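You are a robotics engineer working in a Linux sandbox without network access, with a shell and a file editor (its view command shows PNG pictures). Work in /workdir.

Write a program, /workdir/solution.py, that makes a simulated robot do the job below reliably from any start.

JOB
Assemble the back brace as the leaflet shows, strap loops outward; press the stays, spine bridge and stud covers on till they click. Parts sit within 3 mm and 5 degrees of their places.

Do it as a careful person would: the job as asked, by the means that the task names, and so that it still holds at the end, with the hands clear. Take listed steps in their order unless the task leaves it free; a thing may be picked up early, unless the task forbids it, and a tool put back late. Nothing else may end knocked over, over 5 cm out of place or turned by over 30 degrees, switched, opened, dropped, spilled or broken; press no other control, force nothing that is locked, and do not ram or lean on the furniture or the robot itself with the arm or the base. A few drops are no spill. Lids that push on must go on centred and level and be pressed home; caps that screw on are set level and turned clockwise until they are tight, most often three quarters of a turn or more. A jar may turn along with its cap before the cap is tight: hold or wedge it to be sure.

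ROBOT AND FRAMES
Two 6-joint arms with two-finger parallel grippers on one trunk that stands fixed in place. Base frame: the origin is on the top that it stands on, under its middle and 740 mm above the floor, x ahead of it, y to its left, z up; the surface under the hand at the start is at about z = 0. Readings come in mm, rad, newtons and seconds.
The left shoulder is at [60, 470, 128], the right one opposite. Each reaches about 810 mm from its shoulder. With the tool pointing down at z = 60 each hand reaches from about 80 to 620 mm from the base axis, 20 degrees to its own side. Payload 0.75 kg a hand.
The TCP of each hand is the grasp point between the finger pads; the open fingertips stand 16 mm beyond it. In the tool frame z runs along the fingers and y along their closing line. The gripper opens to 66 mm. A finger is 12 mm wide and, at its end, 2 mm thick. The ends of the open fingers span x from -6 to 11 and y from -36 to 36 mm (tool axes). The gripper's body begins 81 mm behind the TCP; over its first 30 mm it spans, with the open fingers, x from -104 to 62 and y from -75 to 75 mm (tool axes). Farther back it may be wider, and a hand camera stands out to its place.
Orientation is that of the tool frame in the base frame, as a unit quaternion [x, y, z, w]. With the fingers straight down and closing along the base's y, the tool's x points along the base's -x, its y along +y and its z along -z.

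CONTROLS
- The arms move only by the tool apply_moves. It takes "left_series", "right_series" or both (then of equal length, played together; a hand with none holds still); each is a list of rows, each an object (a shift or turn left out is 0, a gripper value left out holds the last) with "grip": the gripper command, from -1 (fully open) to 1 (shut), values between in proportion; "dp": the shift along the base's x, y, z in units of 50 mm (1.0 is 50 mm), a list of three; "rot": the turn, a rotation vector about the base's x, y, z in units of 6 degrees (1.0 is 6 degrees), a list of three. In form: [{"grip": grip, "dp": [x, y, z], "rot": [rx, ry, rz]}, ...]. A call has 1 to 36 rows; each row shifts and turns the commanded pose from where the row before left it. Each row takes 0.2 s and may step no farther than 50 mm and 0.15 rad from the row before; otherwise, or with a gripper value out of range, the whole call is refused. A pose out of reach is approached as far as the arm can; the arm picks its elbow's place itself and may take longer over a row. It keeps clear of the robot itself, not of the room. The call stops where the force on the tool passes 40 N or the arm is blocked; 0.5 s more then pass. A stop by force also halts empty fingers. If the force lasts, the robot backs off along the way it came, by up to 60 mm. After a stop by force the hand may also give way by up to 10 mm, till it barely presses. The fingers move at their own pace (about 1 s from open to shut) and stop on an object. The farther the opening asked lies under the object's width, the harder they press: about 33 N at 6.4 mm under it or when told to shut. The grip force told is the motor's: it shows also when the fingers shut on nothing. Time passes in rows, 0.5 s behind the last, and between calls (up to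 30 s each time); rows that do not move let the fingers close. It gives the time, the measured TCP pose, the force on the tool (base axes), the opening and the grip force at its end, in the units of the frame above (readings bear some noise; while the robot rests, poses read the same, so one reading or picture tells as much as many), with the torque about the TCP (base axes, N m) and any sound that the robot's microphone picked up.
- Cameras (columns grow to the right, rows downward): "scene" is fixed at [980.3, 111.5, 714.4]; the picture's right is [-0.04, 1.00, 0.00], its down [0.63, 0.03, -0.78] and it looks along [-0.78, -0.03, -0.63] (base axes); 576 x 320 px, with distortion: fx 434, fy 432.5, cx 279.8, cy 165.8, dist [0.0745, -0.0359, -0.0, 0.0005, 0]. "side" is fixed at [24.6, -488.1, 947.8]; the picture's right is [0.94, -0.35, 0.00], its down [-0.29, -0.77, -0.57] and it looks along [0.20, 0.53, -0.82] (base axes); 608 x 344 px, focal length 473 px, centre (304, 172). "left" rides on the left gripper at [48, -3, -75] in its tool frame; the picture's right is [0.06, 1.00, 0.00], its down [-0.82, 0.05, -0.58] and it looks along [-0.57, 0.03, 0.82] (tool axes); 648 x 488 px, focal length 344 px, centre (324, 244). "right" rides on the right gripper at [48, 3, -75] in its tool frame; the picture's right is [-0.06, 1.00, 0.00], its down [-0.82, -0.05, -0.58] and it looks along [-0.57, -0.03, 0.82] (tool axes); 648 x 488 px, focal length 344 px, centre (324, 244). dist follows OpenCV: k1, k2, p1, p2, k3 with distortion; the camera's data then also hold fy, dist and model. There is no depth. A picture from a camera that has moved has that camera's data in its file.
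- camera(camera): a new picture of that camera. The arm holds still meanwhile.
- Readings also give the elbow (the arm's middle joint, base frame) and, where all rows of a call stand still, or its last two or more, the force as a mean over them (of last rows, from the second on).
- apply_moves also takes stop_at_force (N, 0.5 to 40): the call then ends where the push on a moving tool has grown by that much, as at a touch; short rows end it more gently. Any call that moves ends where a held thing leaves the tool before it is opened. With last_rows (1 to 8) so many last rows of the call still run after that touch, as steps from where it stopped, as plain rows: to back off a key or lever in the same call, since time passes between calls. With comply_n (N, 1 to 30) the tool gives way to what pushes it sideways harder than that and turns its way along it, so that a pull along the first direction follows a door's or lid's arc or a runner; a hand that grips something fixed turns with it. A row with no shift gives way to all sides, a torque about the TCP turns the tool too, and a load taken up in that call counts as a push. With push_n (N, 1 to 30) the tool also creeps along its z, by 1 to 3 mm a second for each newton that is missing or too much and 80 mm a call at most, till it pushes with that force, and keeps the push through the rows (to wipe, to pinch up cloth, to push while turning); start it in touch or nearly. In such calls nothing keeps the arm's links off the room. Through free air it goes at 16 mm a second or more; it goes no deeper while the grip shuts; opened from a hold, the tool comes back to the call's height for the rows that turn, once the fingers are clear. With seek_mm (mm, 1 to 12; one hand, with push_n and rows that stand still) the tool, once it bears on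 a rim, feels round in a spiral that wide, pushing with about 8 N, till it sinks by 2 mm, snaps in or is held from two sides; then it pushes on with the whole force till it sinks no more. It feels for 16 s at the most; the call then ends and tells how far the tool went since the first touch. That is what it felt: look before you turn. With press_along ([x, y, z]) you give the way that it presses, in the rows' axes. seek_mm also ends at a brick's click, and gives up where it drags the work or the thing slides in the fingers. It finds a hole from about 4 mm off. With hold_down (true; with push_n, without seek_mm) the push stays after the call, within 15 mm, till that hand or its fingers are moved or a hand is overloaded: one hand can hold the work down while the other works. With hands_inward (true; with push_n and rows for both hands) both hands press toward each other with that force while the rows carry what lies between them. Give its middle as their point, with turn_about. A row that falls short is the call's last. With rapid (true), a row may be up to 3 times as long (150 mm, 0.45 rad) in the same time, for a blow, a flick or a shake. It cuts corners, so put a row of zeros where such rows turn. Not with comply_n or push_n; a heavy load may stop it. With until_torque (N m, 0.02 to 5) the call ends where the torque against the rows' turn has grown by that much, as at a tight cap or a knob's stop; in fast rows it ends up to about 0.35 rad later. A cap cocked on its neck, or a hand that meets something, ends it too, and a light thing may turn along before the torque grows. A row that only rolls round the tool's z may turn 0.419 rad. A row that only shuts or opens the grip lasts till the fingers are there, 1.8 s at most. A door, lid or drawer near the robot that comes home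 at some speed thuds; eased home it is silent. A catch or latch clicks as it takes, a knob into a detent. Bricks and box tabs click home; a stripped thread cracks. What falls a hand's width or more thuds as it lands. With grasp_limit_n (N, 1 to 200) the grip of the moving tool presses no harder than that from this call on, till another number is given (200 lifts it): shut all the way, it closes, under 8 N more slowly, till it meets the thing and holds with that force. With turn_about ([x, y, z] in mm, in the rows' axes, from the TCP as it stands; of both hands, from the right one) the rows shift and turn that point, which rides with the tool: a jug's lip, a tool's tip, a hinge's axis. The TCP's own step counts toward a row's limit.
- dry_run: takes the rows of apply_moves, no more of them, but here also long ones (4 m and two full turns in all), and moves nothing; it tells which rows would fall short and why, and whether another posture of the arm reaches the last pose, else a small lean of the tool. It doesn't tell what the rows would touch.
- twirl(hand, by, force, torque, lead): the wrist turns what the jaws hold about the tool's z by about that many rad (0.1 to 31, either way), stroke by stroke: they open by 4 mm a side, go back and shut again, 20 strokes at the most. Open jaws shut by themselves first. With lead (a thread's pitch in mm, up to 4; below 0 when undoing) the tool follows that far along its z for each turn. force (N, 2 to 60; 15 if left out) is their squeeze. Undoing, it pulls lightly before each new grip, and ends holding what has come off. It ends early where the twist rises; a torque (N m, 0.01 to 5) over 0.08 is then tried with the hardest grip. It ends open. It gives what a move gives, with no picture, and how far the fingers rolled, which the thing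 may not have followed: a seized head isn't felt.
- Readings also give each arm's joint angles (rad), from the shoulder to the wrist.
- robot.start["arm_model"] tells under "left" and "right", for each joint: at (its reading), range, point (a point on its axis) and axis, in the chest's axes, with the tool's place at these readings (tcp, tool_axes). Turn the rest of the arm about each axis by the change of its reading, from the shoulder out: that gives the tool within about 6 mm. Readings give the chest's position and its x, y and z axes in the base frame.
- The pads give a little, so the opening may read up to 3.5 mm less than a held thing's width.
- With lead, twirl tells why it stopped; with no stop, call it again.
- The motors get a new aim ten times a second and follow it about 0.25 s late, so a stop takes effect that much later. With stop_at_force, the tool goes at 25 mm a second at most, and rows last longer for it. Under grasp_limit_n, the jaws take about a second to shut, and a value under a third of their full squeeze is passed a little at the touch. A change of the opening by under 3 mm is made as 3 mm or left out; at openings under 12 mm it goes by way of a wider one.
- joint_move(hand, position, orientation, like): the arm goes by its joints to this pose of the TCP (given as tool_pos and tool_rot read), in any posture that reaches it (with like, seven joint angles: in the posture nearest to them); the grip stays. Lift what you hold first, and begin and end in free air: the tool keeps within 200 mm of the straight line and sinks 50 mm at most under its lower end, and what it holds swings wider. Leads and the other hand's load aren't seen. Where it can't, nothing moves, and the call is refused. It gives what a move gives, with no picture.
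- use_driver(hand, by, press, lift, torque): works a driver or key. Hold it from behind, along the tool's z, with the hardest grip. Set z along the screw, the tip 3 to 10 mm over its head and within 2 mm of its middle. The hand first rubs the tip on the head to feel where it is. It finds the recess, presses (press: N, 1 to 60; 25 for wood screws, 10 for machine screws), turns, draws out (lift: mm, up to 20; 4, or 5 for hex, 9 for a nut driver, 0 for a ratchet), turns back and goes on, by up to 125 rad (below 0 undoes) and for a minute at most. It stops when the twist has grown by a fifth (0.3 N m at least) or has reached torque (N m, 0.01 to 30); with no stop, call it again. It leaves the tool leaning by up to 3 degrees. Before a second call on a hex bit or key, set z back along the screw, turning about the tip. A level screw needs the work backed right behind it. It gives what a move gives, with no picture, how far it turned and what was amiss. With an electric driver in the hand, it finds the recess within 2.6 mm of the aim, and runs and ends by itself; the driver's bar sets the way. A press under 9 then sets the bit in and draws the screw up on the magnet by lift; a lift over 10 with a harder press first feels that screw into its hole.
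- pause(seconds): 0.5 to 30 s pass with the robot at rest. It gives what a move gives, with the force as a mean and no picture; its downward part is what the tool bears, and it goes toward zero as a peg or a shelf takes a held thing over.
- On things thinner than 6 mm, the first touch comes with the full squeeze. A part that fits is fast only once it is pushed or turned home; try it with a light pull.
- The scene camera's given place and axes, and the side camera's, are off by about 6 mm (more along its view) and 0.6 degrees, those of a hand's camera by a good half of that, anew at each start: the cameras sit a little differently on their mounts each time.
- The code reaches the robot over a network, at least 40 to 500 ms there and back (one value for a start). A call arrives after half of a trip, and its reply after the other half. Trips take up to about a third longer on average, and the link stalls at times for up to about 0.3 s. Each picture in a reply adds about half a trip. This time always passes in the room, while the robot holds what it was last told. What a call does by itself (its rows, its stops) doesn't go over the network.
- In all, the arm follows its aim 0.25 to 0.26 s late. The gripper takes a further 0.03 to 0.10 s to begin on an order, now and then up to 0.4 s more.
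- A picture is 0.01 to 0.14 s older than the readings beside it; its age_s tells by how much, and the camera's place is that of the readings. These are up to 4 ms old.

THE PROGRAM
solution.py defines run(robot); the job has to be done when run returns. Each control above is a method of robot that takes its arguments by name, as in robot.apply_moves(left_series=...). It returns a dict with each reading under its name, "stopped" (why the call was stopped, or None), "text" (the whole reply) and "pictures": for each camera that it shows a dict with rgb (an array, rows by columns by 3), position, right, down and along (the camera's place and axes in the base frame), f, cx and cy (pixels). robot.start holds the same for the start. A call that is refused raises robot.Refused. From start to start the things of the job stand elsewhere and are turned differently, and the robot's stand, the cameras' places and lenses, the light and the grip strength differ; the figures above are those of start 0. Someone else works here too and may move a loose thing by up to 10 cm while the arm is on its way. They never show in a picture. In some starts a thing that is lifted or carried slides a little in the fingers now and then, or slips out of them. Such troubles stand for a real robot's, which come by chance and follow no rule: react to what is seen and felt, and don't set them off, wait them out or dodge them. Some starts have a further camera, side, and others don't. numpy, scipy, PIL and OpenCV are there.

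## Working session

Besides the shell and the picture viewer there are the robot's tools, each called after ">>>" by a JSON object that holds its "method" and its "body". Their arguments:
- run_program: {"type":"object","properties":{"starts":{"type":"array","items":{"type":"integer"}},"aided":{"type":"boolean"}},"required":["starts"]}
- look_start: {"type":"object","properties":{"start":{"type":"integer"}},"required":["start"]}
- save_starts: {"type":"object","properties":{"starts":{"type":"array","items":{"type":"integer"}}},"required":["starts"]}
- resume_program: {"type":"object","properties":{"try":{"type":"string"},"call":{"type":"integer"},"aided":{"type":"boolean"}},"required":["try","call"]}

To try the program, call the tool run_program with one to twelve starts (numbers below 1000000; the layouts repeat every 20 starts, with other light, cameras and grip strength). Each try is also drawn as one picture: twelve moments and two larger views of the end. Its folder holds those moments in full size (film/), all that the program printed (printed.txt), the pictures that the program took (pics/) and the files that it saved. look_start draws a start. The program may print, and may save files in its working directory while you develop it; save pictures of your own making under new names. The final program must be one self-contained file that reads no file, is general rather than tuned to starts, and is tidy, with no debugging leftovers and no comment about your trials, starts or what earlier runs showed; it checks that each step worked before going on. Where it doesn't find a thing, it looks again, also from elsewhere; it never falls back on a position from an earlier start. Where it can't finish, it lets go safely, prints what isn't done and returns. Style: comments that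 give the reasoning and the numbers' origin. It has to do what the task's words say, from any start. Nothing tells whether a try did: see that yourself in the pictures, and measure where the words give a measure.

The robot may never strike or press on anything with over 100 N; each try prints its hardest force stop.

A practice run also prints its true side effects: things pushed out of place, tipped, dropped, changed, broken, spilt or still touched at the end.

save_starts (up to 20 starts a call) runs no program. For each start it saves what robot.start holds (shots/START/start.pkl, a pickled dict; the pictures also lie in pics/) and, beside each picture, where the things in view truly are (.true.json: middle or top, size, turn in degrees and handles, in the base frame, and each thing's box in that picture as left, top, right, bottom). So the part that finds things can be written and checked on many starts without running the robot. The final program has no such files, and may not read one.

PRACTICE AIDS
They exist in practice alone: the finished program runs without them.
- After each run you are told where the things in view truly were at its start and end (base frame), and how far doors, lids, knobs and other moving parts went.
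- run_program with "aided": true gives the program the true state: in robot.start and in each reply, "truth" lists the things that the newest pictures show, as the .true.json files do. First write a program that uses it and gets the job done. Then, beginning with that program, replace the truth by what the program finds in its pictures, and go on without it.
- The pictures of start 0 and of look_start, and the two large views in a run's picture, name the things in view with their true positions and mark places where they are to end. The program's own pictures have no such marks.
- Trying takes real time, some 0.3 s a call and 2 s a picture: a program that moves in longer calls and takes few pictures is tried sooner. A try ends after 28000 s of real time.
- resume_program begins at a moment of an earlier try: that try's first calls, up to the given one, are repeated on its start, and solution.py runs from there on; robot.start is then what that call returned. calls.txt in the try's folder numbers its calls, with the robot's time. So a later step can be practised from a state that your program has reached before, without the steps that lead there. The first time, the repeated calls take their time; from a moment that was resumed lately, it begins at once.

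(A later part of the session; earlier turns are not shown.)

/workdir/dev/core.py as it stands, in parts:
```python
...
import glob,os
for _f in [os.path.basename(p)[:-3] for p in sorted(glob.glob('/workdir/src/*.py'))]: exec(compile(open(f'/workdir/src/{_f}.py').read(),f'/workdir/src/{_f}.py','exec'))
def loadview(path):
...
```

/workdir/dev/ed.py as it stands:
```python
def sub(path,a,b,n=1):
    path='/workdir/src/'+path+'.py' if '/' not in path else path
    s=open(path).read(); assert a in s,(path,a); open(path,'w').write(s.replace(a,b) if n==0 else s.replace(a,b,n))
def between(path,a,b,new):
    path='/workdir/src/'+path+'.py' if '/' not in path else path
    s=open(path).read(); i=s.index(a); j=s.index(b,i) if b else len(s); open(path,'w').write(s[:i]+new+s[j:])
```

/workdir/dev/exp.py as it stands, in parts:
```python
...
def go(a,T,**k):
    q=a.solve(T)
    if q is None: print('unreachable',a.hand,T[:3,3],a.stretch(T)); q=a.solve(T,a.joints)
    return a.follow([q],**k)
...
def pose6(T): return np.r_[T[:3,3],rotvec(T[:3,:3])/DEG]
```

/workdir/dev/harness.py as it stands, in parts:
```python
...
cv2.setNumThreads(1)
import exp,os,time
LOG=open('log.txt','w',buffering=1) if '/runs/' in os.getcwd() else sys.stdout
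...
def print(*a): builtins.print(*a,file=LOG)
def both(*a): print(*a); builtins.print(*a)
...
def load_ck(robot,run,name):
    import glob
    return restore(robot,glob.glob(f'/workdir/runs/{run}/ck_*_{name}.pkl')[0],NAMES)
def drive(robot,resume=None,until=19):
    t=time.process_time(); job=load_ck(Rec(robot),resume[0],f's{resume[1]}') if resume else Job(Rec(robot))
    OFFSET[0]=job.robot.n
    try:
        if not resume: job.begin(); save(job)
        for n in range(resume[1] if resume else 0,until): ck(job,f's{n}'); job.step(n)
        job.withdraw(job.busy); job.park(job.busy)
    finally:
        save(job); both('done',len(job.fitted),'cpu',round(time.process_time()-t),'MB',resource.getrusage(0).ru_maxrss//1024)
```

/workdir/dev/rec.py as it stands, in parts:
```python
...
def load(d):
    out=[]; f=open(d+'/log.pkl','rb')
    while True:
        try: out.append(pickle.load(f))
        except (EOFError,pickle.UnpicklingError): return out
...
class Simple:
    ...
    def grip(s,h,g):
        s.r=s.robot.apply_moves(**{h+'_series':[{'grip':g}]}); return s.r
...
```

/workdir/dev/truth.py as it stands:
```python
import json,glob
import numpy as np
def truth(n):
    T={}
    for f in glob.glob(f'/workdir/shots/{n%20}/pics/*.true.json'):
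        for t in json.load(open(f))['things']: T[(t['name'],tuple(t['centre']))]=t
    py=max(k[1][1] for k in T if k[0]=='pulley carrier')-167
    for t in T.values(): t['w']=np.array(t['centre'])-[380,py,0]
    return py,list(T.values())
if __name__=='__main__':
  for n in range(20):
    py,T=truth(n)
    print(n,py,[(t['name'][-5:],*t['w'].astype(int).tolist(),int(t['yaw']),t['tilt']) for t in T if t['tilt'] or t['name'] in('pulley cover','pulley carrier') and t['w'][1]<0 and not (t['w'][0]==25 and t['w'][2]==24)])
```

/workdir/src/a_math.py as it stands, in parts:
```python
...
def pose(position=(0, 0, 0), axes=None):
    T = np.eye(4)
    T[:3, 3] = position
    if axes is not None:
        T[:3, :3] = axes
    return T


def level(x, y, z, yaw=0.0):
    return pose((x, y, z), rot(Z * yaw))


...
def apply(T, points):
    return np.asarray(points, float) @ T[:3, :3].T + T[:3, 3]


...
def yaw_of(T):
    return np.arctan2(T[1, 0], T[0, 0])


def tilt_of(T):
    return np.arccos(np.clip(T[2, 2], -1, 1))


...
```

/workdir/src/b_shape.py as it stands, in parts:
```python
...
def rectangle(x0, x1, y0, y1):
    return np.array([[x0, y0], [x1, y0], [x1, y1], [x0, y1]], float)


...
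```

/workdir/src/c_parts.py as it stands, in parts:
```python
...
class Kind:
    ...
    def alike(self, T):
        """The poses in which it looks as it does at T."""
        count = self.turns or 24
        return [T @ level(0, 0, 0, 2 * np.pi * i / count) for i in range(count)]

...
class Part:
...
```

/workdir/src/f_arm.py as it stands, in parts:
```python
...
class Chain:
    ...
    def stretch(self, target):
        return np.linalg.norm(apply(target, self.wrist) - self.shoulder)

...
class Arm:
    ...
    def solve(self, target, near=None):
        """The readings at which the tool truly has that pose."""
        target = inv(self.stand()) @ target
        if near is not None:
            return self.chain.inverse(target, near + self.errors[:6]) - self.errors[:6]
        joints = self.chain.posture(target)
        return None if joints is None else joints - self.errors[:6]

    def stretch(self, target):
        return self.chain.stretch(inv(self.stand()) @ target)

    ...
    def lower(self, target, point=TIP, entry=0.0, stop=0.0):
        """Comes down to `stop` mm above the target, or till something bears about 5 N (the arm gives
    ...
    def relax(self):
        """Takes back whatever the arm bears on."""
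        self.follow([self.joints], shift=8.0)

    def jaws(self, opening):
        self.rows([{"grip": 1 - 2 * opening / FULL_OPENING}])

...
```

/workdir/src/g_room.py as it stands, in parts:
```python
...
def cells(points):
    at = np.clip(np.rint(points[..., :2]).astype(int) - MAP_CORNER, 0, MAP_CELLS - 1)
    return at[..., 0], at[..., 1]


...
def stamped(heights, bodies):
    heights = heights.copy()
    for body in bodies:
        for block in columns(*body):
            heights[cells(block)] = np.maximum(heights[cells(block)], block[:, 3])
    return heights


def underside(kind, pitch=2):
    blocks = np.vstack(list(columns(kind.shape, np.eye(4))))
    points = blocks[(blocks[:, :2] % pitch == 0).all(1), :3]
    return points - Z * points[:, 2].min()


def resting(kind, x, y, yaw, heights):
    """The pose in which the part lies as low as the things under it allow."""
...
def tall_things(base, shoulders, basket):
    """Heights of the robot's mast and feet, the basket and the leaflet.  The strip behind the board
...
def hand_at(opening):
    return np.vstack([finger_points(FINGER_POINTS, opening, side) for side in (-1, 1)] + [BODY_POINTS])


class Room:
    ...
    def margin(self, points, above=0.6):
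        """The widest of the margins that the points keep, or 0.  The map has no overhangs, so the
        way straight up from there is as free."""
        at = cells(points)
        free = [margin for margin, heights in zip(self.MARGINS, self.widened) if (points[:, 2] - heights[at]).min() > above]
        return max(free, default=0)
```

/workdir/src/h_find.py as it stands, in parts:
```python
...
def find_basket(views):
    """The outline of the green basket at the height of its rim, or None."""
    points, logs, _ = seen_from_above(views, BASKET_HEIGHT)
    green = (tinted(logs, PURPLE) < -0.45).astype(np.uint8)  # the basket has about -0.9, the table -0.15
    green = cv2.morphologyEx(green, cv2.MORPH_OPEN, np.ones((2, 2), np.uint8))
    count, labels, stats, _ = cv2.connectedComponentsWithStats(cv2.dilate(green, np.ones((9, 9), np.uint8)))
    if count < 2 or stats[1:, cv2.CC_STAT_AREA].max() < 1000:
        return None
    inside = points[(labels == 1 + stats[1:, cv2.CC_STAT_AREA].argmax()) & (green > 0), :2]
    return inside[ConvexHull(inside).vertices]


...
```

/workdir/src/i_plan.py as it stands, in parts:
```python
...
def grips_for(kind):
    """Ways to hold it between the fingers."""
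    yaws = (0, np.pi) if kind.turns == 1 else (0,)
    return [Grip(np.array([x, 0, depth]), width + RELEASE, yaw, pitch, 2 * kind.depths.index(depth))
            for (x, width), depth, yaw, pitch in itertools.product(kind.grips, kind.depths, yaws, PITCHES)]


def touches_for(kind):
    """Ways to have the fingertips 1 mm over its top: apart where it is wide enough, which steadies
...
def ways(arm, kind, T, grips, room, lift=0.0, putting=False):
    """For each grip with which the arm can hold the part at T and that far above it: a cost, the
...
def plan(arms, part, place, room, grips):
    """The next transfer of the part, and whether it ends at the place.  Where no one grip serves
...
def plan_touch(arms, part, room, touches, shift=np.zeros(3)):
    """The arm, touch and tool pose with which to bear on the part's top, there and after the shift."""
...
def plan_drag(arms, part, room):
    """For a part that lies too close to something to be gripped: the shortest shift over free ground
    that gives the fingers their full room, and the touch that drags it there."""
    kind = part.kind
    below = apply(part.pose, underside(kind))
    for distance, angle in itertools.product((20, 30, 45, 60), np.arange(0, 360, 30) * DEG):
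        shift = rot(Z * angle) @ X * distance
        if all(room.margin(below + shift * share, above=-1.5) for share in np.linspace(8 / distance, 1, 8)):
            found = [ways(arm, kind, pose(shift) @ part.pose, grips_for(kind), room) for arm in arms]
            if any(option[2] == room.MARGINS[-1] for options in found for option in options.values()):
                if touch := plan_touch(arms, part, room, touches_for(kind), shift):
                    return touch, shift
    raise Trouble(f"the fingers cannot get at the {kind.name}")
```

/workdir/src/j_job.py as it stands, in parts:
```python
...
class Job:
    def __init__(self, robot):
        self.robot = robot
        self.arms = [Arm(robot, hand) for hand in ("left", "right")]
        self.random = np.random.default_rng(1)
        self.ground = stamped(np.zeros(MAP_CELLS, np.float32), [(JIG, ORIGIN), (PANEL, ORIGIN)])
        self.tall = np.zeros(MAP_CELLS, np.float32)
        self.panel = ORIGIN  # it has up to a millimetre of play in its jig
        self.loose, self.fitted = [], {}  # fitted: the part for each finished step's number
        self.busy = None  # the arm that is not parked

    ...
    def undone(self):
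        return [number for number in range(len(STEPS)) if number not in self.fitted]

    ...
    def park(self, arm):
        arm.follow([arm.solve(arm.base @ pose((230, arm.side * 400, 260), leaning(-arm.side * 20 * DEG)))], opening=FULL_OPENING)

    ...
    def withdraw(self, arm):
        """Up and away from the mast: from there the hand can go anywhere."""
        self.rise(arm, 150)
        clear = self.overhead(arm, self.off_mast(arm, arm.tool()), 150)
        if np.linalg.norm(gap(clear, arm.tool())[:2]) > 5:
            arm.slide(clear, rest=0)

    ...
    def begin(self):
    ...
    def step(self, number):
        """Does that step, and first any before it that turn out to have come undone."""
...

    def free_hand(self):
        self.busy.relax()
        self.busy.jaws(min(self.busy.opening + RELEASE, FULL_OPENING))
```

View /tmp/b.png

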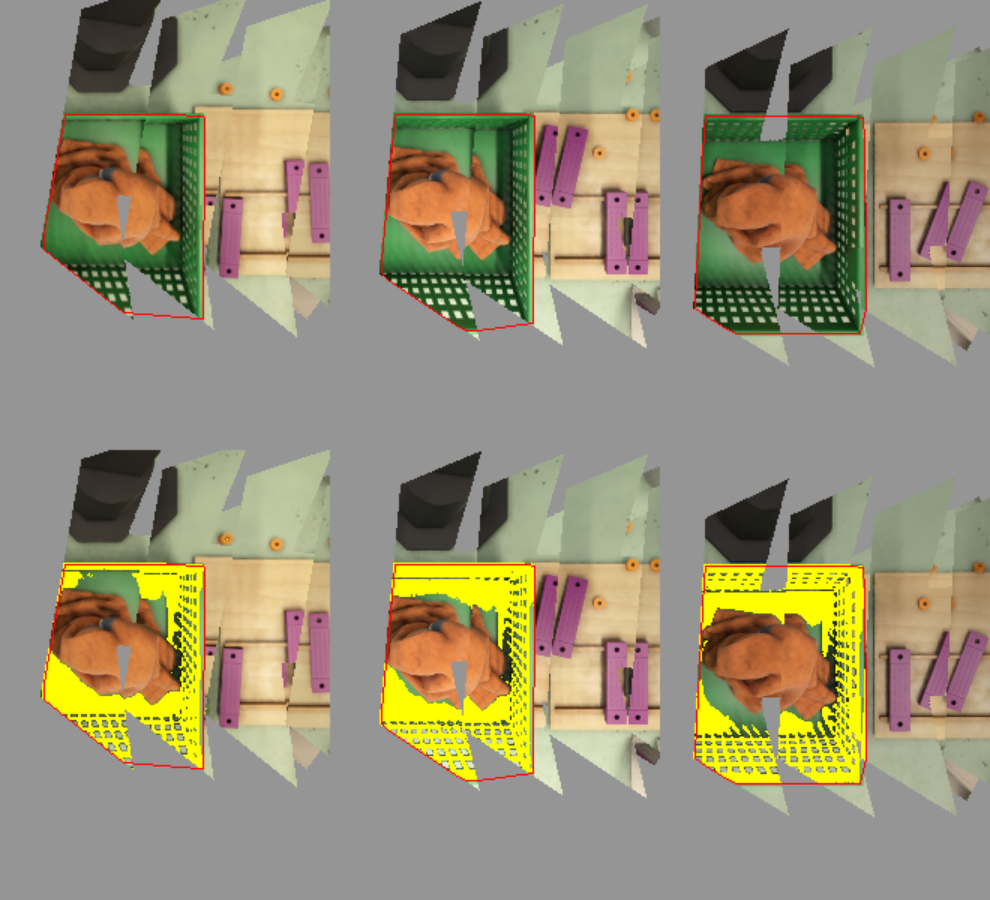

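```bash
cd /workdir/dev && python - <<'E'
from ed import *
sub('h_find','''    """The outline of the green basket at the height of its rim, or None."""''','''    """A rectangle round the green basket at the height of its rim, or None.  Its far end is seldom
    in the views, so it is taken to reach 50 mm farther than it is seen."""''')
sub('h_find','''    return inside[ConvexHull(inside).vertices]''','''    (x0, y0), (x1, y1) = inside.min(0) - CELL / 2, inside.max(0) + CELL / 2
    return rectangle(x0, x1 + 50, y0, y1)''')
E
cat > /workdir/dev/tplan.py <<'E'
import sys,time; sys.path.insert(0,'/workdir/dev')
from exp import *
import truth
class Fake:
    Refused=KeyError
    def __init__(s,st): s.start=st
    def joint_move(s,**k): return s.start
    def camera(s,camera): return s.start
KN={'long stay':LONG_STAY,'short stay':SHORT_STAY,'pulley carrier':CARRIER,'lace pulley':PULLEY,'pulley cover':COVER,'stud cover':CAP}
ground=stamped(np.zeros(MAP_CELLS,np.float32),[(JIG,np.eye(4)),(PANEL,np.eye(4))])
def scene(n):
    st=pickle.load(open(f'/workdir/shots/{n}/start.pkl','rb')); py,T=truth.truth(n)
    arms=[Arm(Fake(st),h) for h in('left','right')]
    for a in arms: a.base=inv(level(380,py,0))
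    parts=[Part(BRIDGE,level(-155,0,17,np.pi/2))]
    for t in T:
        k=KN[t['name']]; yaw=(t['yaw']-90)*DEG; w=t['w']-(rot(Z*yaw)@[0,8,0] if k is CARRIER else 0)
        P=resting(k,w[0],w[1],yaw,ground)
        if t['tilt']>20: P=pose(w-rot(-Y*t['tilt']*DEG)@[0,0,4],rot(-Y*t['tilt']*DEG))
        elif abs(tilt_of(P)/DEG-t['tilt'])>1.5: print('tilt?',t['name'],tilt_of(P)/DEG,t['tilt'])
        parts.append(Part(k,P))
    tall=np.maximum(ground,tall_things(arms[0].base,[(60,470,0),(60,-470,0)],rectangle(-169,170,-700,-406)))
    return py,arms,parts,tall
if __name__=='__main__':
  for n in map(int,sys.argv[1:]):
    py,arms,parts,tall=scene(n)
    loose=list(parts); out=[]; t0=time.time()
    for k,place in STEPS:
        c=sorted([p for p in loose if p.kind is k],key=lambda p:-p.pose[1,3])
        if not c: continue
        part=c[0]; loose.remove(part); s=k.name.split()[-1][:3]+':'; show=k is COVER
        for leg in range(4):
            room=Room(stamped(tall,[p.body for p in parts if p is not part]))
            tr,final=plan(arms,part,place,room,grips_for(k))
            if tr is None:
                show=True; s+='DRAG%s%d'%(part.pose[:2,3].round(),yaw_of(part.pose)/DEG)
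                try:
                    (arm,touch,alike),shift=plan_drag(arms,part,room); s+=str(touch.label)+str(shift[:2].round()); part.pose=pose(shift)@part.pose; continue
                except Trouble as e: s+='FAIL'; part.pose=place; break
            s+=tr.arm.hand[0]+'(%d,%g,%d)%.0f'%(tr.grip.label[0],tr.grip.label[1],tr.grip.label[3],tr.cost); part.pose=tr.end; show|=tr.cost>9
            if final: break
            s+='>%d,%d>'%tuple(tr.end[:2,3])
        if show: out.append(s)
    print(n,py,round(time.time()-t0),' '.join(out),flush=True)
E
cd /workdir && (python dev/tplan.py 0 1 2 3 4 5 6 7 8 9 > /tmp/p1.txt 2>&1 & python dev/tplan.py 10 11 12 13 14 15 16 17 18 19 > /tmp/p2.txt 2>&1; wait; cat /tmp/p1.txt /tmp/p2.txt)
```

```text
0 55.0 6 cov:r(0,5,0)3>-246,-48>l(0,5,0)3 cov:r(-53,5,0)4
1 -45.0 5 cov:r(-25,5,34)8 cov:r(53,8.5,10)8
2 55.0 6 cov:r(0,5,0)3>-246,-48>l(0,5,0)3 cov:r(-25,5,10)4
3 105.0 7 cov:r(-25,5,0)3>-258,-96>l(0,5,0)3 cov:DRAG[ -15. -373.]0(0, 15.0, 90, 0)[15. 26.]r(-53,8.5,10)8
tilt? pulley cover 0.0 3
4 -45.0 8 cov:r(0,5,0)3>-258,60>l(0,5,10)3 cov:r(-25,5,18)4
5 105.0 6 cov:r(-25,5,0)3>-258,-96>l(0,5,0)3 cov:r(-25,5,26)6
6 -45.0 6 cov:r(-25,5,34)8 cov:r(0,5,0)3
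7 5.0 6 cov:r(0,5,0)3>-246,-12>l(0,5,0)3 cov:r(-53,5,0)4
8 55.0 6 cov:r(25,5,0)3>-246,-48>l(0,5,0)3 cov:r(-25,5,10)4
9 -45.0 5 cov:r(-53,5,26)8 cov:r(0,5,0)3
10 55.0 6 cov:r(0,5,0)3>-246,-48>l(0,5,0)3 cov:r(-25,5,10)4
11 5.0 5 cov:r(0,5,0)3>-234,0>l(0,5,0)3 cov:r(0,5,0)3
12 55.0 6 cov:r(0,5,0)3>-246,-48>l(0,5,0)3 cov:r(-25,5,10)4
13 55.0 6 pul:l(0,2,26)9 cov:r(0,5,0)3>-246,-48>l(0,5,0)3 cov:r(53,5,0)5
14 55.0 6 cov:r(25,5,0)3>-246,-48>l(0,5,0)3 cov:DRAG[  46. -369.]177(0, 15.0, 90, 0)[10. 17.]r(-53,5,0)4
15 -45.0 5 cov:r(-25,5,34)8 cov:r(0,5,0)3
16 -45.0 7 cov:r(-25,5,0)3>-258,36>l(0,5,10)3 cov:r(0,5,0)3
17 -45.0 6 cov:r(-25,5,34)8 cov:r(25,5,0)3
18 5.0 6 cov:r(0,5,0)3>-246,-12>l(0,5,0)3 cov:r(0,5,0)3
19 55.0 6 cov:r(0,5,0)3>-234,-60>l(0,5,0)3 cov:r(-25,5,10)4
```

```bash
cd /workdir/dev && python - <<'E'
from ed import *
sub('i_plan','''        if all(room.margin(below + shift * share, above=-1.5) for share in np.linspace(8 / distance, 1, 8)):''','''        way = below + shift * np.linspace(0.25, 1.25, 9)[:, None, None]
        if (room.heights[cells(way)] < way[..., 2] + 1.5).all():''')
E
cd /workdir; ls runs/024_start14/ck_*; cat > solution.py <<'E'
import sys; sys.path.insert(0,'/workdir/dev')
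from harness import *
def run(robot): drive(robot,resume=('024_start14',13),until=15)
E
```

```text
runs/024_start14/ck_0055_s0.pkl
runs/024_start14/ck_0104_s1.pkl
runs/024_start14/ck_0152_s2.pkl
runs/024_start14/ck_0204_s3.pkl
runs/024_start14/ck_0255_s4.pkl
runs/024_start14/ck_0317_s5.pkl
runs/024_start14/ck_0351_s6.pkl
runs/024_start14/ck_0388_s7.pkl
runs/024_start14/ck_0418_s8.pkl
runs/024_start14/ck_0448_s9.pkl
runs/024_start14/ck_0478_s10.pkl
runs/024_start14/ck_0511_s11.pkl
runs/024_start14/ck_0539_s12.pkl
runs/024_start14/ck_0569_s13.pkl
runs/024_start14/ck_0679_s14.pkl
runs/024_start14/ck_0739_s15.pkl
runs/024_start14/ck_0789_s16.pkl
runs/024_start14/ck_0836_s17.pkl
runs/024_start14/ck_0885_s18.pkl
```

>>> {"method": "resume_program", "body": {"try": "024_start14", "call": 569, "aided": true}}

```text
start 14: the program crashed; ended at 1126 s after 248 calls; force stops 0; side effects: none; picture: runs/025_start14/film.png
truly, at the start (base frame, mm): pulley carrier middle [405.0, -128.0, 24.0], turned -90.0 degrees; lace pulley middle [146.0, -162.0, 4.0], turned 29.0 degrees; lace pulley middle [164.0, 46.0, 4.0], turned 82.0 degrees; lace pulley middle [88.0, -15.0, 4.0], turned 111.0 degrees; pulley cover middle [356.0, -191.0, 16.0], turned 92.0 degrees; pulley carrier middle [405.0, 222.0, 24.0], turned -90.0 degrees; lace pulley middle [195.0, -90.0, 13.0], turned 82.0 degrees; lace pulley middle [253.0, -135.0, 13.0], turned -60.0 degrees; lace pulley middle [156.0, -225.0, 4.0], turned -88.0 degrees; pulley cover middle [426.0, -314.0, 16.0], turned -93.0 degrees; short stay middle [405.0, 376.0, 21.0], turned -90.0 degrees; long stay middle [405.0, 420.0, 21.0], turned -90.0 degrees; long stay middle [405.0, 332.0, 21.0], turned -90.0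 degrees; short stay middle [405.0, 288.0, 21.0], turned -90.0 degrees; stud cover middle [276.0, 425.0, 15.0], turned 55.0 degrees; stud cover middle [254.0, 312.0, 15.0], turned 50.0 degrees
truly, at the end (base frame, mm): pulley carrier middle [381.0, -42.0, 20.0], turned -90.0 degrees; lace pulley middle [381.0, -34.0, 22.0], turned -1.0 degrees; lace pulley middle [412.0, 146.0, 22.0], turned 67.0 degrees; lace pulley middle [381.0, 146.0, 22.0], turned 143.0 degrees; pulley cover middle [381.0, 146.0, 25.0], turned -90.0 degrees; pulley carrier middle [382.0, 154.0, 20.0], turned 90.0 degrees; lace pulley middle [351.0, 146.0, 22.0], turned 142.0 degrees; lace pulley middle [412.0, -35.0, 22.0], turned -75.0 degrees; lace pulley middle [350.0, -34.0, 22.0], turned -134.0 degrees; pulley cover middle [426.0, -314.0, 16.0], turned -93.0 degrees; short stay middle [381.0, 103.0, 17.0], turned -90.0 degrees; long stay middle [381.0, 71.0, 17.0], turned -90.0 degrees; long stay middle [381.0, 39.0, 17.0], turned -90.0 degrees; short stay middle [381.0, 7.0, 17.0], turned -90.0 degrees; stud cover middle [276.0, 425.0, 15.0], turned 55.0 degrees; stud cover middle [254.0, 312.0, 15.0], turned 50.0 degrees
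Step 15: the fingers cannot get at the pulley cover.
Step 15: the fingers cannot get at the pulley cover.
Step 15: the fingers cannot get at the pulley cover.
Step 15: the fingers cannot get at the pulley cover.
Step 15: the fingers cannot get at the pulley cover.
Step 15: the fingers cannot get at the pulley cover.
Step 15: the fingers cannot get at the pulley cover.
Step 15: the fingers cannot get at the pulley cover.
done 14 cpu 40 MB 268
Traceback (most recent call last):
  File "solution.py", line 3, in run
    def run(robot): drive(robot,resume=('024_start14',13),until=15)
                    ~~~~~^^^^^^^^^^^^^^^^^^^^^^^^^^^^^^^^^^^^^^^^^^
  File "/workdir/dev/harness.py", line 43, in drive
    for n in range(resume[1] if resume else 0,until): ck(job,f's{n}'); job.step(n)
                                                                       ~~~~~~~~^^^
  File "/workdir/src/j_job.py", line 441, in step
    raise Trouble(f"step {number + 1} failed eight times")
core.Trouble: step 15 failed eight times
```

```bash
cd /workdir; ls runs/025_start14/ck_*; tail -12 runs/025_start14/log.txt; cat > /tmp/d.py <<'E'
import sys; sys.path.insert(0,'/workdir/dev')
from harness import *
class R: pass
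job=load_ck(R(),'025_start14','s14')
part=[p for p in job.loose if p.kind is COVER][0]; room=job.room(part)
print(pose6(part.pose))
below=apply(part.pose,underside(COVER))
print('clear now',(below[:,2]-room.heights[cells(below)]).min())
for distance, angle in itertools.product((20, 30, 45, 60), np.arange(0, 360, 30) * DEG):
    shift = rot(Z * angle) @ X * distance
    way = below + shift * np.linspace(0.25, 1.25, 9)[:, None, None]
    c=(way[...,2]-room.heights[cells(way)]).min()
    if c>-1.5:
        found = [ways(arm, COVER, pose(shift) @ part.pose, grips_for(COVER), room) for arm in job.arms]
        print(shift,c,[max([o[2] for o in f.values()],default=0) for f in found],plan_touch(job.arms,part,room,touches_for(COVER),shift))
for t in touches_for(COVER):
    for al in COVER.alike(part.pose):
        T=al@t.tool; print(t.label,round(job.arms[1].stretch(T)),room.margin(apply(T,hand_at(t.opening))),job.arms[1].solve(T) is not None,end=' | ')
    print()
E
python /tmp/d.py
```

```text
runs/025_start14/ck_0569_s13.pkl
runs/025_start14/ck_0655_s14.pkl
14 pulley cover [  46. -369.    7.] None
Step 15: the fingers cannot get at the pulley cover.
   stock 5 of 5 [('cover', -126, 257, 8, 1), ('cover', -104, 370, 8, 1), ('cover', -113, 308, 8, 1), ('cover', -187, 254, 8, 0), ('cover', 46, -369, 8, 0)]
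14 pulley cover [  46. -369.    8.] None
Step 15: the fingers cannot get at the pulley cover.
   stock 5 of 5 [('cover', -126, 257, 8, 1), ('cover', -104, 370, 8, 1), ('cover', -113, 308, 8, 1), ('cover', -187, 254, 8, 0), ('cover', 46, -369, 7, 0)]
14 pulley cover [  46. -369.    7.] None
Step 15: the fingers cannot get at the pulley cover.
   stock 5 of 5 [('cover', -126, 257, 8, 1), ('cover', -104, 370, 8, 1), ('cover', -113, 308, 8, 1), ('cover', -187, 254, 8, 0), ('cover', 47, -369, 7, 0)]
14 pulley cover [  47. -369.    7.] None
Step 15: the fingers cannot get at the pulley cover.
done 14 cpu 40 MB 268Traceback (most recent call last):
  File "/tmp/d.py", line 2, in <module>
    from harness import *
  File "/workdir/dev/harness.py", line 4, in <module>
    LOG=open('log.txt','w',buffering=1) if '/runs/' in os.getcwd() else sys.stdout
                                                                        ^^^
NameError: name 'sys' is not defined. Did you forget to import 'sys'?
```

```bash
cd /workdir/dev; sed -i 's/^import exp,os,time/import exp,os,time,sys/' harness.py; python - <<'E'
from ed import *
sub('i_plan','way[..., 2] + 1.5).all():','way[..., 2] + 3.5).all():  # a fitted height is good to 2 mm')
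E
cd ..; python /tmp/d.py
```

```text
[  45.9  -369.62    8.31    1.28   -0.16  176.67]
clear now -1.7551600200872386Traceback (most recent call last):
  File "/tmp/d.py", line 18, in <module>
    T=al@t.tool; print(t.label,round(job.arms[1].stretch(T)),room.margin(apply(T,hand_at(t.opening))),job.arms[1].solve(T) is not None,end=' | ')
                 ~~~~~^^^^^^^^^^^^^^^^^^^^^^^^^^^^^^^^^^^^^^^^^^^^^^^^^^^^^^^^^^^^^^^^^^^^^^^^^^^^^^^^^^^^^^^^^^^^^^^^^^^^^^^^^^^^^^^^^^^^^^^^^^^
TypeError: print() got an unexpected keyword argument 'end'
```

```bash
cd /workdir; sed -i 's/if c>-1.5/if c>-3.5/; s/^from harness import \*/from harness import *\nfrom builtins import print/' /tmp/d.py; python /tmp/d.py
```

```text
[  45.9  -369.62    8.31    1.28   -0.16  176.67]
clear now -1.7551600200872386
[10.   17.32  0.  ] -1.7551600200872386 [0, 3.0] (<core.Arm object at 0x7f7130d4fc50>, <core.Grip object at 0x7f71305c5e50>, array([[   1.  ,    0.06,    0.01,   45.9 ],
       [  -0.06,    1.  ,   -0.  , -369.62],
       [  -0.01,    0.  ,    1.  ,    8.31],
       [   0.  ,    0.  ,    0.  ,    1.  ]]))
[ 0. 20.  0.] -1.7551600200872386 [0, 5.0] (<core.Arm object at 0x7f7130d4fc50>, <core.Grip object at 0x7f71305c6bd0>, array([[   1.  ,    0.06,    0.01,   45.9 ],
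       [  -0.06,    1.  ,   -0.  , -369.62],
       [  -0.01,    0.  ,    1.  ,    8.31],
       [   0.  ,    0.  ,    0.  ,    1.  ]]))
[ 0. 30.  0.] -1.7551600200872386 [0, 5.0] (<core.Arm object at 0x7f7130d4fc50>, <core.Grip object at 0x7f71305c6ad0>, array([[   1.  ,    0.06,    0.01,   45.9 ],
       [  -0.06,    1.  ,   -0.  , -369.62],
       [  -0.01,    0.  ,    1.  ,    8.31],
       [   0.  ,    0.  ,    0.  ,    1.  ]]))
[ 0. 45.  0.] -1.7551600200872386 [0, 5.0] (<core.Arm object at 0x7f7130d4fc50>, <core.Grip object at 0x7f71305c6550>, array([[   1.  ,    0.06,    0.01,   45.9 ],
       [  -0.06,    1.  ,   -0.  , -369.62],
       [  -0.01,    0.  ,    1.  ,    8.31],
       [   0.  ,    0.  ,    0.  ,    1.  ]]))
[ 0. 60.  0.] -1.7551600200872386 [0, 5.0] (<core.Arm object at 0x7f7130d4fc50>, <core.Grip object at 0x7f71305c79d0>, array([[   1.  ,    0.06,    0.01,   45.9 ],
       [  -0.06,    1.  ,   -0.  , -369.62],
       [  -0.01,    0.  ,    1.  ,    8.31],
       [   0.  ,    0.  ,    0.  ,    1.  ]]))
(0, 15.0, 0, 0) 416 0 True | (0, 15.0, 0, 0) 423 0 True | 
(0, 15.0, 0, 10) 444 0 True | (0, 15.0, 0, 10) 395 0 True | 
(0, 15.0, 0, -10) 388 0 True | (0, 15.0, 0, -10) 450 0 True | 
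(0, 15.0, 0, 18) 469 0 True | (0, 15.0, 0, 18) 368 0 True | 
(0, 15.0, 0, -18) 362 0 True | (0, 15.0, 0, -18) 475 0 True | 
(0, 15.0, 0, 26) 492 0 True | (0, 15.0, 0, 26) 342 0 True | 
(0, 15.0, 0, 34) 514 0 True | (0, 15.0, 0, 34) 317 0 False | 
(0, 15.0, 90, 0) 418 0 True | (0, 15.0, 90, 0) 421 5.0 True | 
(0, 15.0, 90, 10) 432 5.0 True | (0, 15.0, 90, 10) 408 0 True | 
(0, 15.0, 90, -10) 405 0 True | (0, 15.0, 90, -10) 436 5.0 True | 
(0, 15.0, 90, 18) 446 5.0 True | (0, 15.0, 90, 18) 396 0 True | 
(0, 15.0, 90, -18) 393 0 True | (0, 15.0, 90, -18) 449 5.0 True | 
(0, 15.0, 90, 26) 459 5.0 True | (0, 15.0, 90, 26) 385 0 True | 
(0, 15.0, 90, 34) 472 5.0 True | (0, 15.0, 90, 34) 377 0 True | 
```

```bash
cd /workdir; sed -i 's/itertools.product((20, 30, 45, 60), np.arange/itertools.product((30, 45, 60), np.arange/' src/i_plan.py; cat > solution.py <<'E'
import sys; sys.path.insert(0,'/workdir/dev')
from harness import *
def run(robot): drive(robot,resume=('025_start14',14),until=15)
E
```

```text
(no output)
```

>>> {"method": "resume_program", "body": {"try": "025_start14", "call": 655, "aided": true}}

```text
start 14: the program ran to its end; ended at 989 s after 71 calls; force stops 0; side effects: none; picture: runs/026_start14/film.png
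truly, at the start (base frame, mm): pulley carrier middle [405.0, -128.0, 24.0], turned -90.0 degrees; lace pulley middle [146.0, -162.0, 4.0], turned 29.0 degrees; lace pulley middle [164.0, 46.0, 4.0], turned 82.0 degrees; lace pulley middle [88.0, -15.0, 4.0], turned 111.0 degrees; pulley cover middle [356.0, -191.0, 16.0], turned 92.0 degrees; pulley carrier middle [405.0, 222.0, 24.0], turned -90.0 degrees; lace pulley middle [195.0, -90.0, 13.0], turned 82.0 degrees; lace pulley middle [253.0, -135.0, 13.0], turned -60.0 degrees; lace pulley middle [156.0, -225.0, 4.0], turned -88.0 degrees; pulley cover middle [426.0, -314.0, 16.0], turned -93.0 degrees; short stay middle [405.0, 376.0, 21.0], turned -90.0 degrees; long stay middle [405.0, 420.0, 21.0], turned -90.0 degrees; long stay middle [405.0, 332.0, 21.0], turned -90.0 degrees; short stay middle [405.0, 288.0, 21.0], turned -90.0 degrees; stud cover middle [276.0, 425.0, 15.0], turned 55.0 degrees; stud cover middle [254.0, 312.0, 15.0], turned 50.0 degrees
truly, at the end (base frame, mm): pulley carrier middle [381.0, -42.0, 20.0], turned -90.0 degrees; lace pulley middle [381.0, -34.0, 22.0], turned -1.0 degrees; lace pulley middle [412.0, 146.0, 22.0], turned 67.0 degrees; lace pulley middle [381.0, 146.0, 22.0], turned 143.0 degrees; pulley cover middle [381.0, 146.0, 25.0], turned -90.0 degrees; pulley carrier middle [382.0, 154.0, 20.0], turned 90.0 degrees; lace pulley middle [351.0, 146.0, 22.0], turned 142.0 degrees; lace pulley middle [412.0, -35.0, 22.0], turned -75.0 degrees; lace pulley middle [350.0, -34.0, 22.0], turned -134.0 degrees; pulley cover middle [380.0, -34.0, 25.0], turned -90.0 degrees; short stay middle [381.0, 103.0, 17.0], turned -90.0 degrees; long stay middle [381.0, 71.0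, 17.0], turned -90.0 degrees; long stay middle [381.0, 39.0, 17.0], turned -90.0 degrees; short stay middle [381.0, 7.0, 17.0], turned -90.0 degrees; stud cover middle [276.0, 425.0, 15.0], turned 55.0 degrees; stud cover middle [254.0, 312.0, 15.0], turned 50.0 degrees
done 15 cpu 2 MB 250
```

```bash
cd /workdir; cat runs/026_start14/log.txt; cat runs/026_start14/printed.txt | head -5
```

```text
14 pulley cover [  46. -370.    8.] None
   drag (0, 15.0, 90, 0) [ 0. 30.  0.] @655 z 245.9 F [2. 2. 2.] w 65.8    
   lying #0 276 0.83 0.43 [ 0.2 -0.5  0.2  0.4  1.2 -0.2] z 8.5
   dragged @671 z 22.2 F [-0.  1.  6.] w 21.3 [-0.  0. -0.]   [[0.2,-0.7,-1.4],[0.3,-0.7,0.3]]
   dragged @672 z 22.2 F [-1. -2.  6.] w 21.3 [ 0.1  0.  -0. ]   
   dragged @673 z 22.2 F [-5. -6.  9.] w 21.7 [ 0.2  0.1 -0. ]   
   dragged @674 z 22.2 F [-6. -9. 10.] w 21.0 [ 0.5  0.2 -0. ]   
   dragged @675 z 22.1 F [-4. -6.  8.] w 21.3 [ 1.3  5.9 -0. ]   
   dragged @676 z 22.3 F [-6. -7.  8.] w 21.3 [ 2.1 12.6 -0. ]   
   dragged @677 z 22.1 F [-4. -5.  8.] w 21.3 [ 2.3 19.  -0. ]   
   dragged @678 z 22.1 F [-4. -7.  8.] w 21.3 [ 2.6 22.  -0. ]   
   dragged @679 z 22.1 F [-4. -6.  8.] w 21.3 [ 2.9 29.7 -0. ]   
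   dragged @680 z 22.1 F [-5. -9.  9.] w 21.3 [ 3.1 30.1 -0. ]   
   lying #1 273 0.89 0.63 [ 0.6  1.2 -0.1 -0.1 -0.   3.1] z 8.4
14 pulley cover [  48. -340.    8.] ('right', (-25, 5.0, 0, 0), 4.4, True)
   lying #2 228 0.99 1.0 [ 0.1 -0.  -0.   0.3  0.7  0.1] z 8.3
   down @697 z 13.8 F [0. 0. 2.] w 47.9 [-0.1  0.1 -0.3]   
   shut @698 z 12.9 F [-0. -1.  2.] w 34.6    
   held #3 208 0.94 0.52 [ 0.6  0.2 -0.5  0.2 -0.3  0.2] z 64.9
   panel #3 81 0.88 0.87 [-0.  -0.7  0.1 -0.  -0.   0. ] z 0.1
   lowered -0.1 @719 z 23.0 F [ 1. -0.  2.] w 34.6    [[1.4,-1.3,-22.6],[1.0,-0.6,-19.7],[0.3,-1.3,-19.2],[0.0,-0.5,-16.5],[0.0,-0.5,-12.8],[0.2,-0.4,-10.8],[0.1,-0.8,-9.3],[0.2,-0.5,-7.1],[0.2,-0.3,-5.0],[0.0,-0.6,-3.4],[0.2,-0.6,-1.5],[0.0,-0.8,0.1]]
   seated #4 192 0.99 1.0 [-0.8  0.6 -0.5  0.2  0.3 -0.1] z 17.5
done 15 cpu 2 MB 250
done 15 cpu 2 MB 250
```

```bash
cd /workdir/dev && python - <<'E'
from ed import *
sub('j_job','''        self.robot = robot
        self.arms''','''        self.robot = robot  #DEBUG
        self.arms''')
between('j_job','    def free_hand(self):',None,'''    def free_hand(self):
        self.busy.relax()
        self.busy.jaws(min(self.busy.opening + RELEASE, FULL_OPENING))

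    def finish(self):
        """Lets go, takes the hand clear of the work and tells what is left to do."""
        for move in (self.free_hand, lambda: self.withdraw(self.busy), lambda: self.park(self.busy)):
            with contextlib.suppress(Trouble):
                if self.busy:
                    move()
        left = [f"{STEPS[number][0].name} (step {number + 1})" for number in self.undone()]
        print("Not fitted: " + ", ".join(left) + "." if left else "The brace is assembled.")


def run(robot):
    job = Job(robot)
    try:
        job.begin()
        for number in range(len(STEPS)):
            job.step(number)
    except Trouble as trouble:
        print(f"Giving up: {trouble}.")
    finally:
        job.finish()
''')
sub('/workdir/dev/harness.py','''        job.withdraw(job.busy); job.park(job.busy)
    finally:''','''    except Trouble as e: both('GIVING UP',e)
    finally:
        job.finish()''')
E
cat > /workdir/src/0_head.py <<'E'
"""Assembles the back brace as its leaflet shows: four stays, the spine bridge, two pulley carriers
with their strap loops outward, six pulleys, two pulley covers and four stud covers.

The guides take in misses of little more than a millimetre, while the arms' readings are out by
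several mm and degrees.  So each arm first learns its errors from hand-camera views of the panel,
and all work is then done in the panel's frame.  The table is surveyed, and each part is looked at
again before it is gripped, in the fingers together with its place, and after it has been let go.
A part that has to click counts as fitted only when the click has been heard.  Whatever goes wrong
leads to a fresh survey and another try.
"""

E
cat > /workdir/dev/build.py <<'E'
import glob,re,sys
parts=[''.join(l for l in open(p) if '#DEBUG' not in l).strip('\n') for p in sorted(glob.glob('/workdir/src/*.py'))]
text=parts[0]+'\n\n'+'\n\n\n'.join(parts[1:])+'\n'
text=re.sub(r'\n{4,}','\n\n\n',text)
compile(text,'solution.py','exec')
open(sys.argv[1] if len(sys.argv)>1 else '/workdir/solution.py','w').write(text)
print(len(text.splitlines()),'lines; longest',max(map(len,text.splitlines())),'debug' in text.lower())
E
cat > /workdir/dev/stub.sh <<'E'
#!/bin/bash
# usage: stub.sh [drive arguments]
printf "import sys; sys.path.insert(0,'/workdir/dev')\nfrom harness import *\ndef run(robot): drive(robot,$1)\n" > /workdir/solution.py
E
chmod +x /workdir/dev/stub.sh; cd /workdir; python dev/build.py /tmp/sol.py; python -m pyflakes /tmp/sol.py 2>&1 | head; dev/stub.sh; cat solution.py
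```

```text
1884 lines; longest 158 False
python3.13: No module named pyflakes
import sys; sys.path.insert(0,'/workdir/dev')
from harness import *
def run(robot): drive(robot,)
```

>>> {"method": "run_program", "body": {"starts": [3,11,1], "aided": true}}

```text
start 3: the program ran to its end; ended at 2271 s after 1695 calls; force stops 0; side effects: none; picture: runs/027_start3/film.png
truly, at the start (base frame, mm): pulley carrier middle [320.0, -52.0, 22.0], turned -90.0 degrees; lace pulley middle [283.0, -186.0, 13.0], turned -94.0 degrees; lace pulley middle [178.0, -133.0, 9.0], turned 104.0 degrees; lace pulley middle [109.0, -75.0, 4.0], turned 141.0 degrees; pulley cover middle [457.0, -185.0, 16.0], turned 88.0 degrees; pulley carrier middle [405.0, 272.0, 24.0], turned -90.0 degrees; lace pulley middle [141.0, -179.0, 4.0], turned 98.0 degrees; lace pulley middle [142.0, 35.0, 4.0], turned 139.0 degrees; lace pulley middle [120.0, 120.0, 4.0], turned 111.0 degrees; pulley cover middle [365.0, -268.0, 16.0], turned 90.0 degrees; short stay middle [405.0, 426.0, 21.0], turned -90.0 degrees; long stay middle [405.0, 470.0, 21.0], turned -90.0 degrees; long stay middle [405.0, 382.0, 21.0], turned -90.0 degrees; short stay middle [405.0, 338.0, 21.0], turned -90.0 degrees; stud cover middle [238.0, 394.0, 15.0], turned -35.0 degrees; stud cover middle [141.0, 363.0, 6.0], turned 160.0 degrees
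truly, at the end (base frame, mm): pulley carrier middle [383.0, 6.0, 20.0], turned -90.0 degrees; lace pulley middle [352.0, 14.0, 22.0], turned -119.0 degrees; lace pulley middle [414.0, 14.0, 22.0], turned 162.0 degrees; lace pulley middle [350.0, 194.0, 22.0], turned -160.0 degrees; pulley cover middle [381.0, 194.0, 25.0], turned -90.0 degrees; pulley carrier middle [381.0, 202.0, 20.0], turned 90.0 degrees; lace pulley middle [383.0, 15.0, 22.0], turned 98.0 degrees; lace pulley middle [381.0, 194.0, 22.0], turned -175.0 degrees; lace pulley middle [411.0, 194.0, 22.0], turned 156.0 degrees; pulley cover middle [382.0, 14.0, 25.0], turned -89.0 degrees; short stay middle [381.0, 152.0, 17.0], turned -90.0 degrees; long stay middle [381.0, 120.0, 17.0], turned -90.0 degrees; long stay middle [381.0, 88.0, 17.0], turned -90.0 degrees; short stay middle [382.0, 56.0, 17.0], turned -90.0 degrees; stud cover middle [441.0, 194.0, 38.0], turned -35.0 degrees; stud cover middle [321.0, 193.0, 38.0], turned 161.0 degrees
Step 19: the stud cover would not go on.
Step 19: the stud cover would not go on.
Step 19: the stud cover would not go on.
Step 19: the stud cover would not go on.
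Step 19: the stud cover would not go on.
Step 19: there is no room for the hand at the pulley's place.
Step 19: no pulley is to be seen.
Step 19: no pulley is to be seen.
GIVING UP step 19 failed eight times
Not fitted: pulley (step 8), stud cover (step 19).
done 17 cpu 91 MB 326

start 11: the program crashed; ended at 740 s after 454 calls; force stops 0; side effects: none; picture: runs/027_start11/film.png
truly, at the start (base frame, mm): pulley carrier middle [405.0, -178.0, 24.0], turned -90.0 degrees; lace pulley middle [259.0, -229.0, 13.0], turned 110.0 degrees; lace pulley middle [157.0, -197.0, 4.0], turned -102.0 degrees; lace pulley middle [180.0, -101.0, 10.0], turned -48.0 degrees; pulley cover middle [442.0, -262.0, 16.0], turned -90.0 degrees; pulley carrier middle [405.0, 172.0, 24.0], turned -90.0 degrees; lace pulley middle [227.0, -99.0, 13.0], turned -7.0 degrees; lace pulley middle [225.0, -277.0, 13.0], turned 100.0 degrees; lace pulley middle [142.0, -279.0, 4.0], turned 99.0 degrees; pulley cover middle [405.0, -340.0, 24.0], turned -90.0 degrees; short stay middle [405.0, 326.0, 21.0], turned -90.0 degrees; long stay middle [405.0, 370.0, 21.0], turned -90.0 degrees; long stay middle [405.0, 282.0, 21.0], turned -90.0 degrees; short stay middle [405.0, 238.0, 21.0], turned -90.0 degrees; stud cover middle [150.0, 147.0, 6.0], turned 116.0 degrees; stud cover middle [227.0, 158.0, 15.0], turned 162.0 degrees
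truly, at the end (base frame, mm): pulley carrier middle [380.0, -94.0, 20.0], turned -90.0 degrees; lace pulley middle [259.0, -229.0, 13.0], turned 110.0 degrees; lace pulley middle [157.0, -197.0, 4.0], turned -102.0 degrees; lace pulley middle [180.0, -101.0, 10.0], turned -48.0 degrees; pulley cover middle [442.0, -262.0, 16.0], turned -90.0 degrees; pulley carrier middle [382.0, 102.0, 20.0], turned 90.0 degrees; lace pulley middle [413.0, 94.0, 22.0], turned 23.0 degrees; lace pulley middle [225.0, -277.0, 13.0], turned 100.0 degrees; lace pulley middle [142.0, -279.0, 4.0], turned 99.0 degrees; pulley cover middle [405.0, -340.0, 24.0], turned -90.0 degrees; short stay middle [381.0, 52.0, 17.0], turned -90.0 degrees; long stay middle [381.0, 20.0, 17.0], turned -90.0 degrees; long stay middle [381.0, -12.0, 17.0], turned -90.0 degrees; short stay middle [381.0, -44.0, 17.0], turned -90.0 degrees; stud cover middle [150.0, 147.0, 6.0], turned 116.0 degrees; stud cover middle [227.0, 158.0, 15.0], turned 162.0 degrees
Not fitted: pulley (step 9), pulley (step 10), pulley (step 11), pulley (step 12), pulley (step 13), pulley cover (step 14), pulley cover (step 15), stud cover (step 16), stud cover (step 17), stud cover (step 18), stud cover (step 19).
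done 8 cpu 30 MB 330
Traceback (most recent call last):
  File "solution.py", line 3, in run
    def run(robot): drive(robot,)
                    ~~~~~^^^^^^^^
  File "/workdir/dev/harness.py", line 43, in drive
    for n in range(resume[1] if resume else 0,until): ck(job,f's{n}'); job.step(n)
                                                                       ~~~~~~~~^^^
  File "/workdir/src/j_job.py", line 437, in step
    self.fit_part(self.undone()[0], tries)
    ~~~~~~~~~~~~~^^^^^^^^^^^^^^^^^^^^^^^^^
  File "/workdir/src/j_job.py", line 398, in fit_part
    self.carry(part, transfer, final)
    ~~~~~~~~~~^^^^^^^^^^^^^^^^^^^^^^^
  File "/workdir/src/j_job.py", line 321, in carry
    held = self.pick(part, transfer)
  File "/workdir/src/j_job.py", line 229, in pick
    target = self.approach(arm, part, transfer.start @ grip.tool, opening)
  File "/workdir/src/j_job.py", line 207, in approach
    self.travel(arm, hover, opening=FULL_OPENING if wide else opening)
    ~~~~~~~~~~~^^^^^^^^^^^^^^^^^^^^^^^^^^^^^^^^^^^^^^^^^^^^^^^^^^^^^^^
  File "/workdir/src/j_job.py", line 94, in travel
    stations = np.vstack([np.linspace(a, b, int(np.abs(b - a).max() / 0.02) + 2) for a, b in zip(path, path[1:])])
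                                                       ~~^~~
TypeError: unsupported operand type(s) for -: 'NoneType' and 'float'

start 1: the program ran to its end; ended at 1551 s after 999 calls; force stops 0; side effects: none; picture: runs/027_start1/film.png
truly, at the start (base frame, mm): pulley carrier middle [405.0, -228.0, 24.0], turned -90.0 degrees; lace pulley middle [169.0, -236.0, 4.0], turned 46.0 degrees; lace pulley middle [193.0, -339.0, 13.0], turned -40.0 degrees; lace pulley middle [194.0, -178.0, 13.0], turned -165.0 degrees; pulley cover middle [405.0, -315.0, 24.0], turned -90.0 degrees; pulley carrier middle [405.0, 122.0, 24.0], turned -90.0 degrees; lace pulley middle [158.0, 15.0, 4.0], turned 162.0 degrees; lace pulley middle [64.0, -124.0, 4.0], turned -101.0 degrees; lace pulley middle [168.0, -117.0, 4.0], turned 172.0 degrees; pulley cover middle [436.0, -399.0, 16.0], turned 103.0 degrees; short stay middle [405.0, 276.0, 21.0], turned -90.0 degrees; long stay middle [405.0, 320.0, 21.0], turned -90.0 degrees; long stay middle [405.0, 232.0, 21.0], turned -90.0 degrees; short stay middle [405.0, 188.0, 21.0], turned -90.0 degrees; stud cover middle [49.0, 155.0, 6.0], turned -102.0 degrees; stud cover middle [219.0, 284.0, 15.0], turned 115.0 degrees
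truly, at the end (base frame, mm): pulley carrier middle [380.0, -143.0, 20.0], turned -90.0 degrees; lace pulley middle [380.0, -135.0, 22.0], turned 75.0 degrees; lace pulley middle [348.0, -135.0, 22.0], turned -57.0 degrees; lace pulley middle [411.0, -136.0, 22.0], turned 164.0 degrees; pulley cover middle [382.0, 46.0, 25.0], turned 90.0 degrees; pulley carrier middle [382.0, 53.0, 20.0], turned 90.0 degrees; lace pulley middle [413.0, 45.0, 22.0], turned -168.0 degrees; lace pulley middle [351.0, 45.0, 22.0], turned 4.0 degrees; lace pulley middle [382.0, 45.0, 22.0], turned -144.0 degrees; pulley cover middle [380.0, -134.0, 25.0], turned 90.0 degrees; short stay middle [381.0, 3.0, 17.0], turned -90.0 degrees; long stay middle [381.0, -29.0, 17.0], turned -90.0 degrees; long stay middle [381.0, -61.0, 17.0], turned 90.0 degrees; short stay middle [381.0, -93.0, 17.0], turned 90.0 degrees; stud cover middle [322.0, 46.0, 38.0], turned -72.0 degrees; stud cover middle [442.0, 45.0, 38.0], turned 84.0 degrees
Step 14: the pulley cover is no longer where it was.
Step 19: the fingers met something on the way down to the stud cover.
The brace is assembled.
done 19 cpu 56 MB 320
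```

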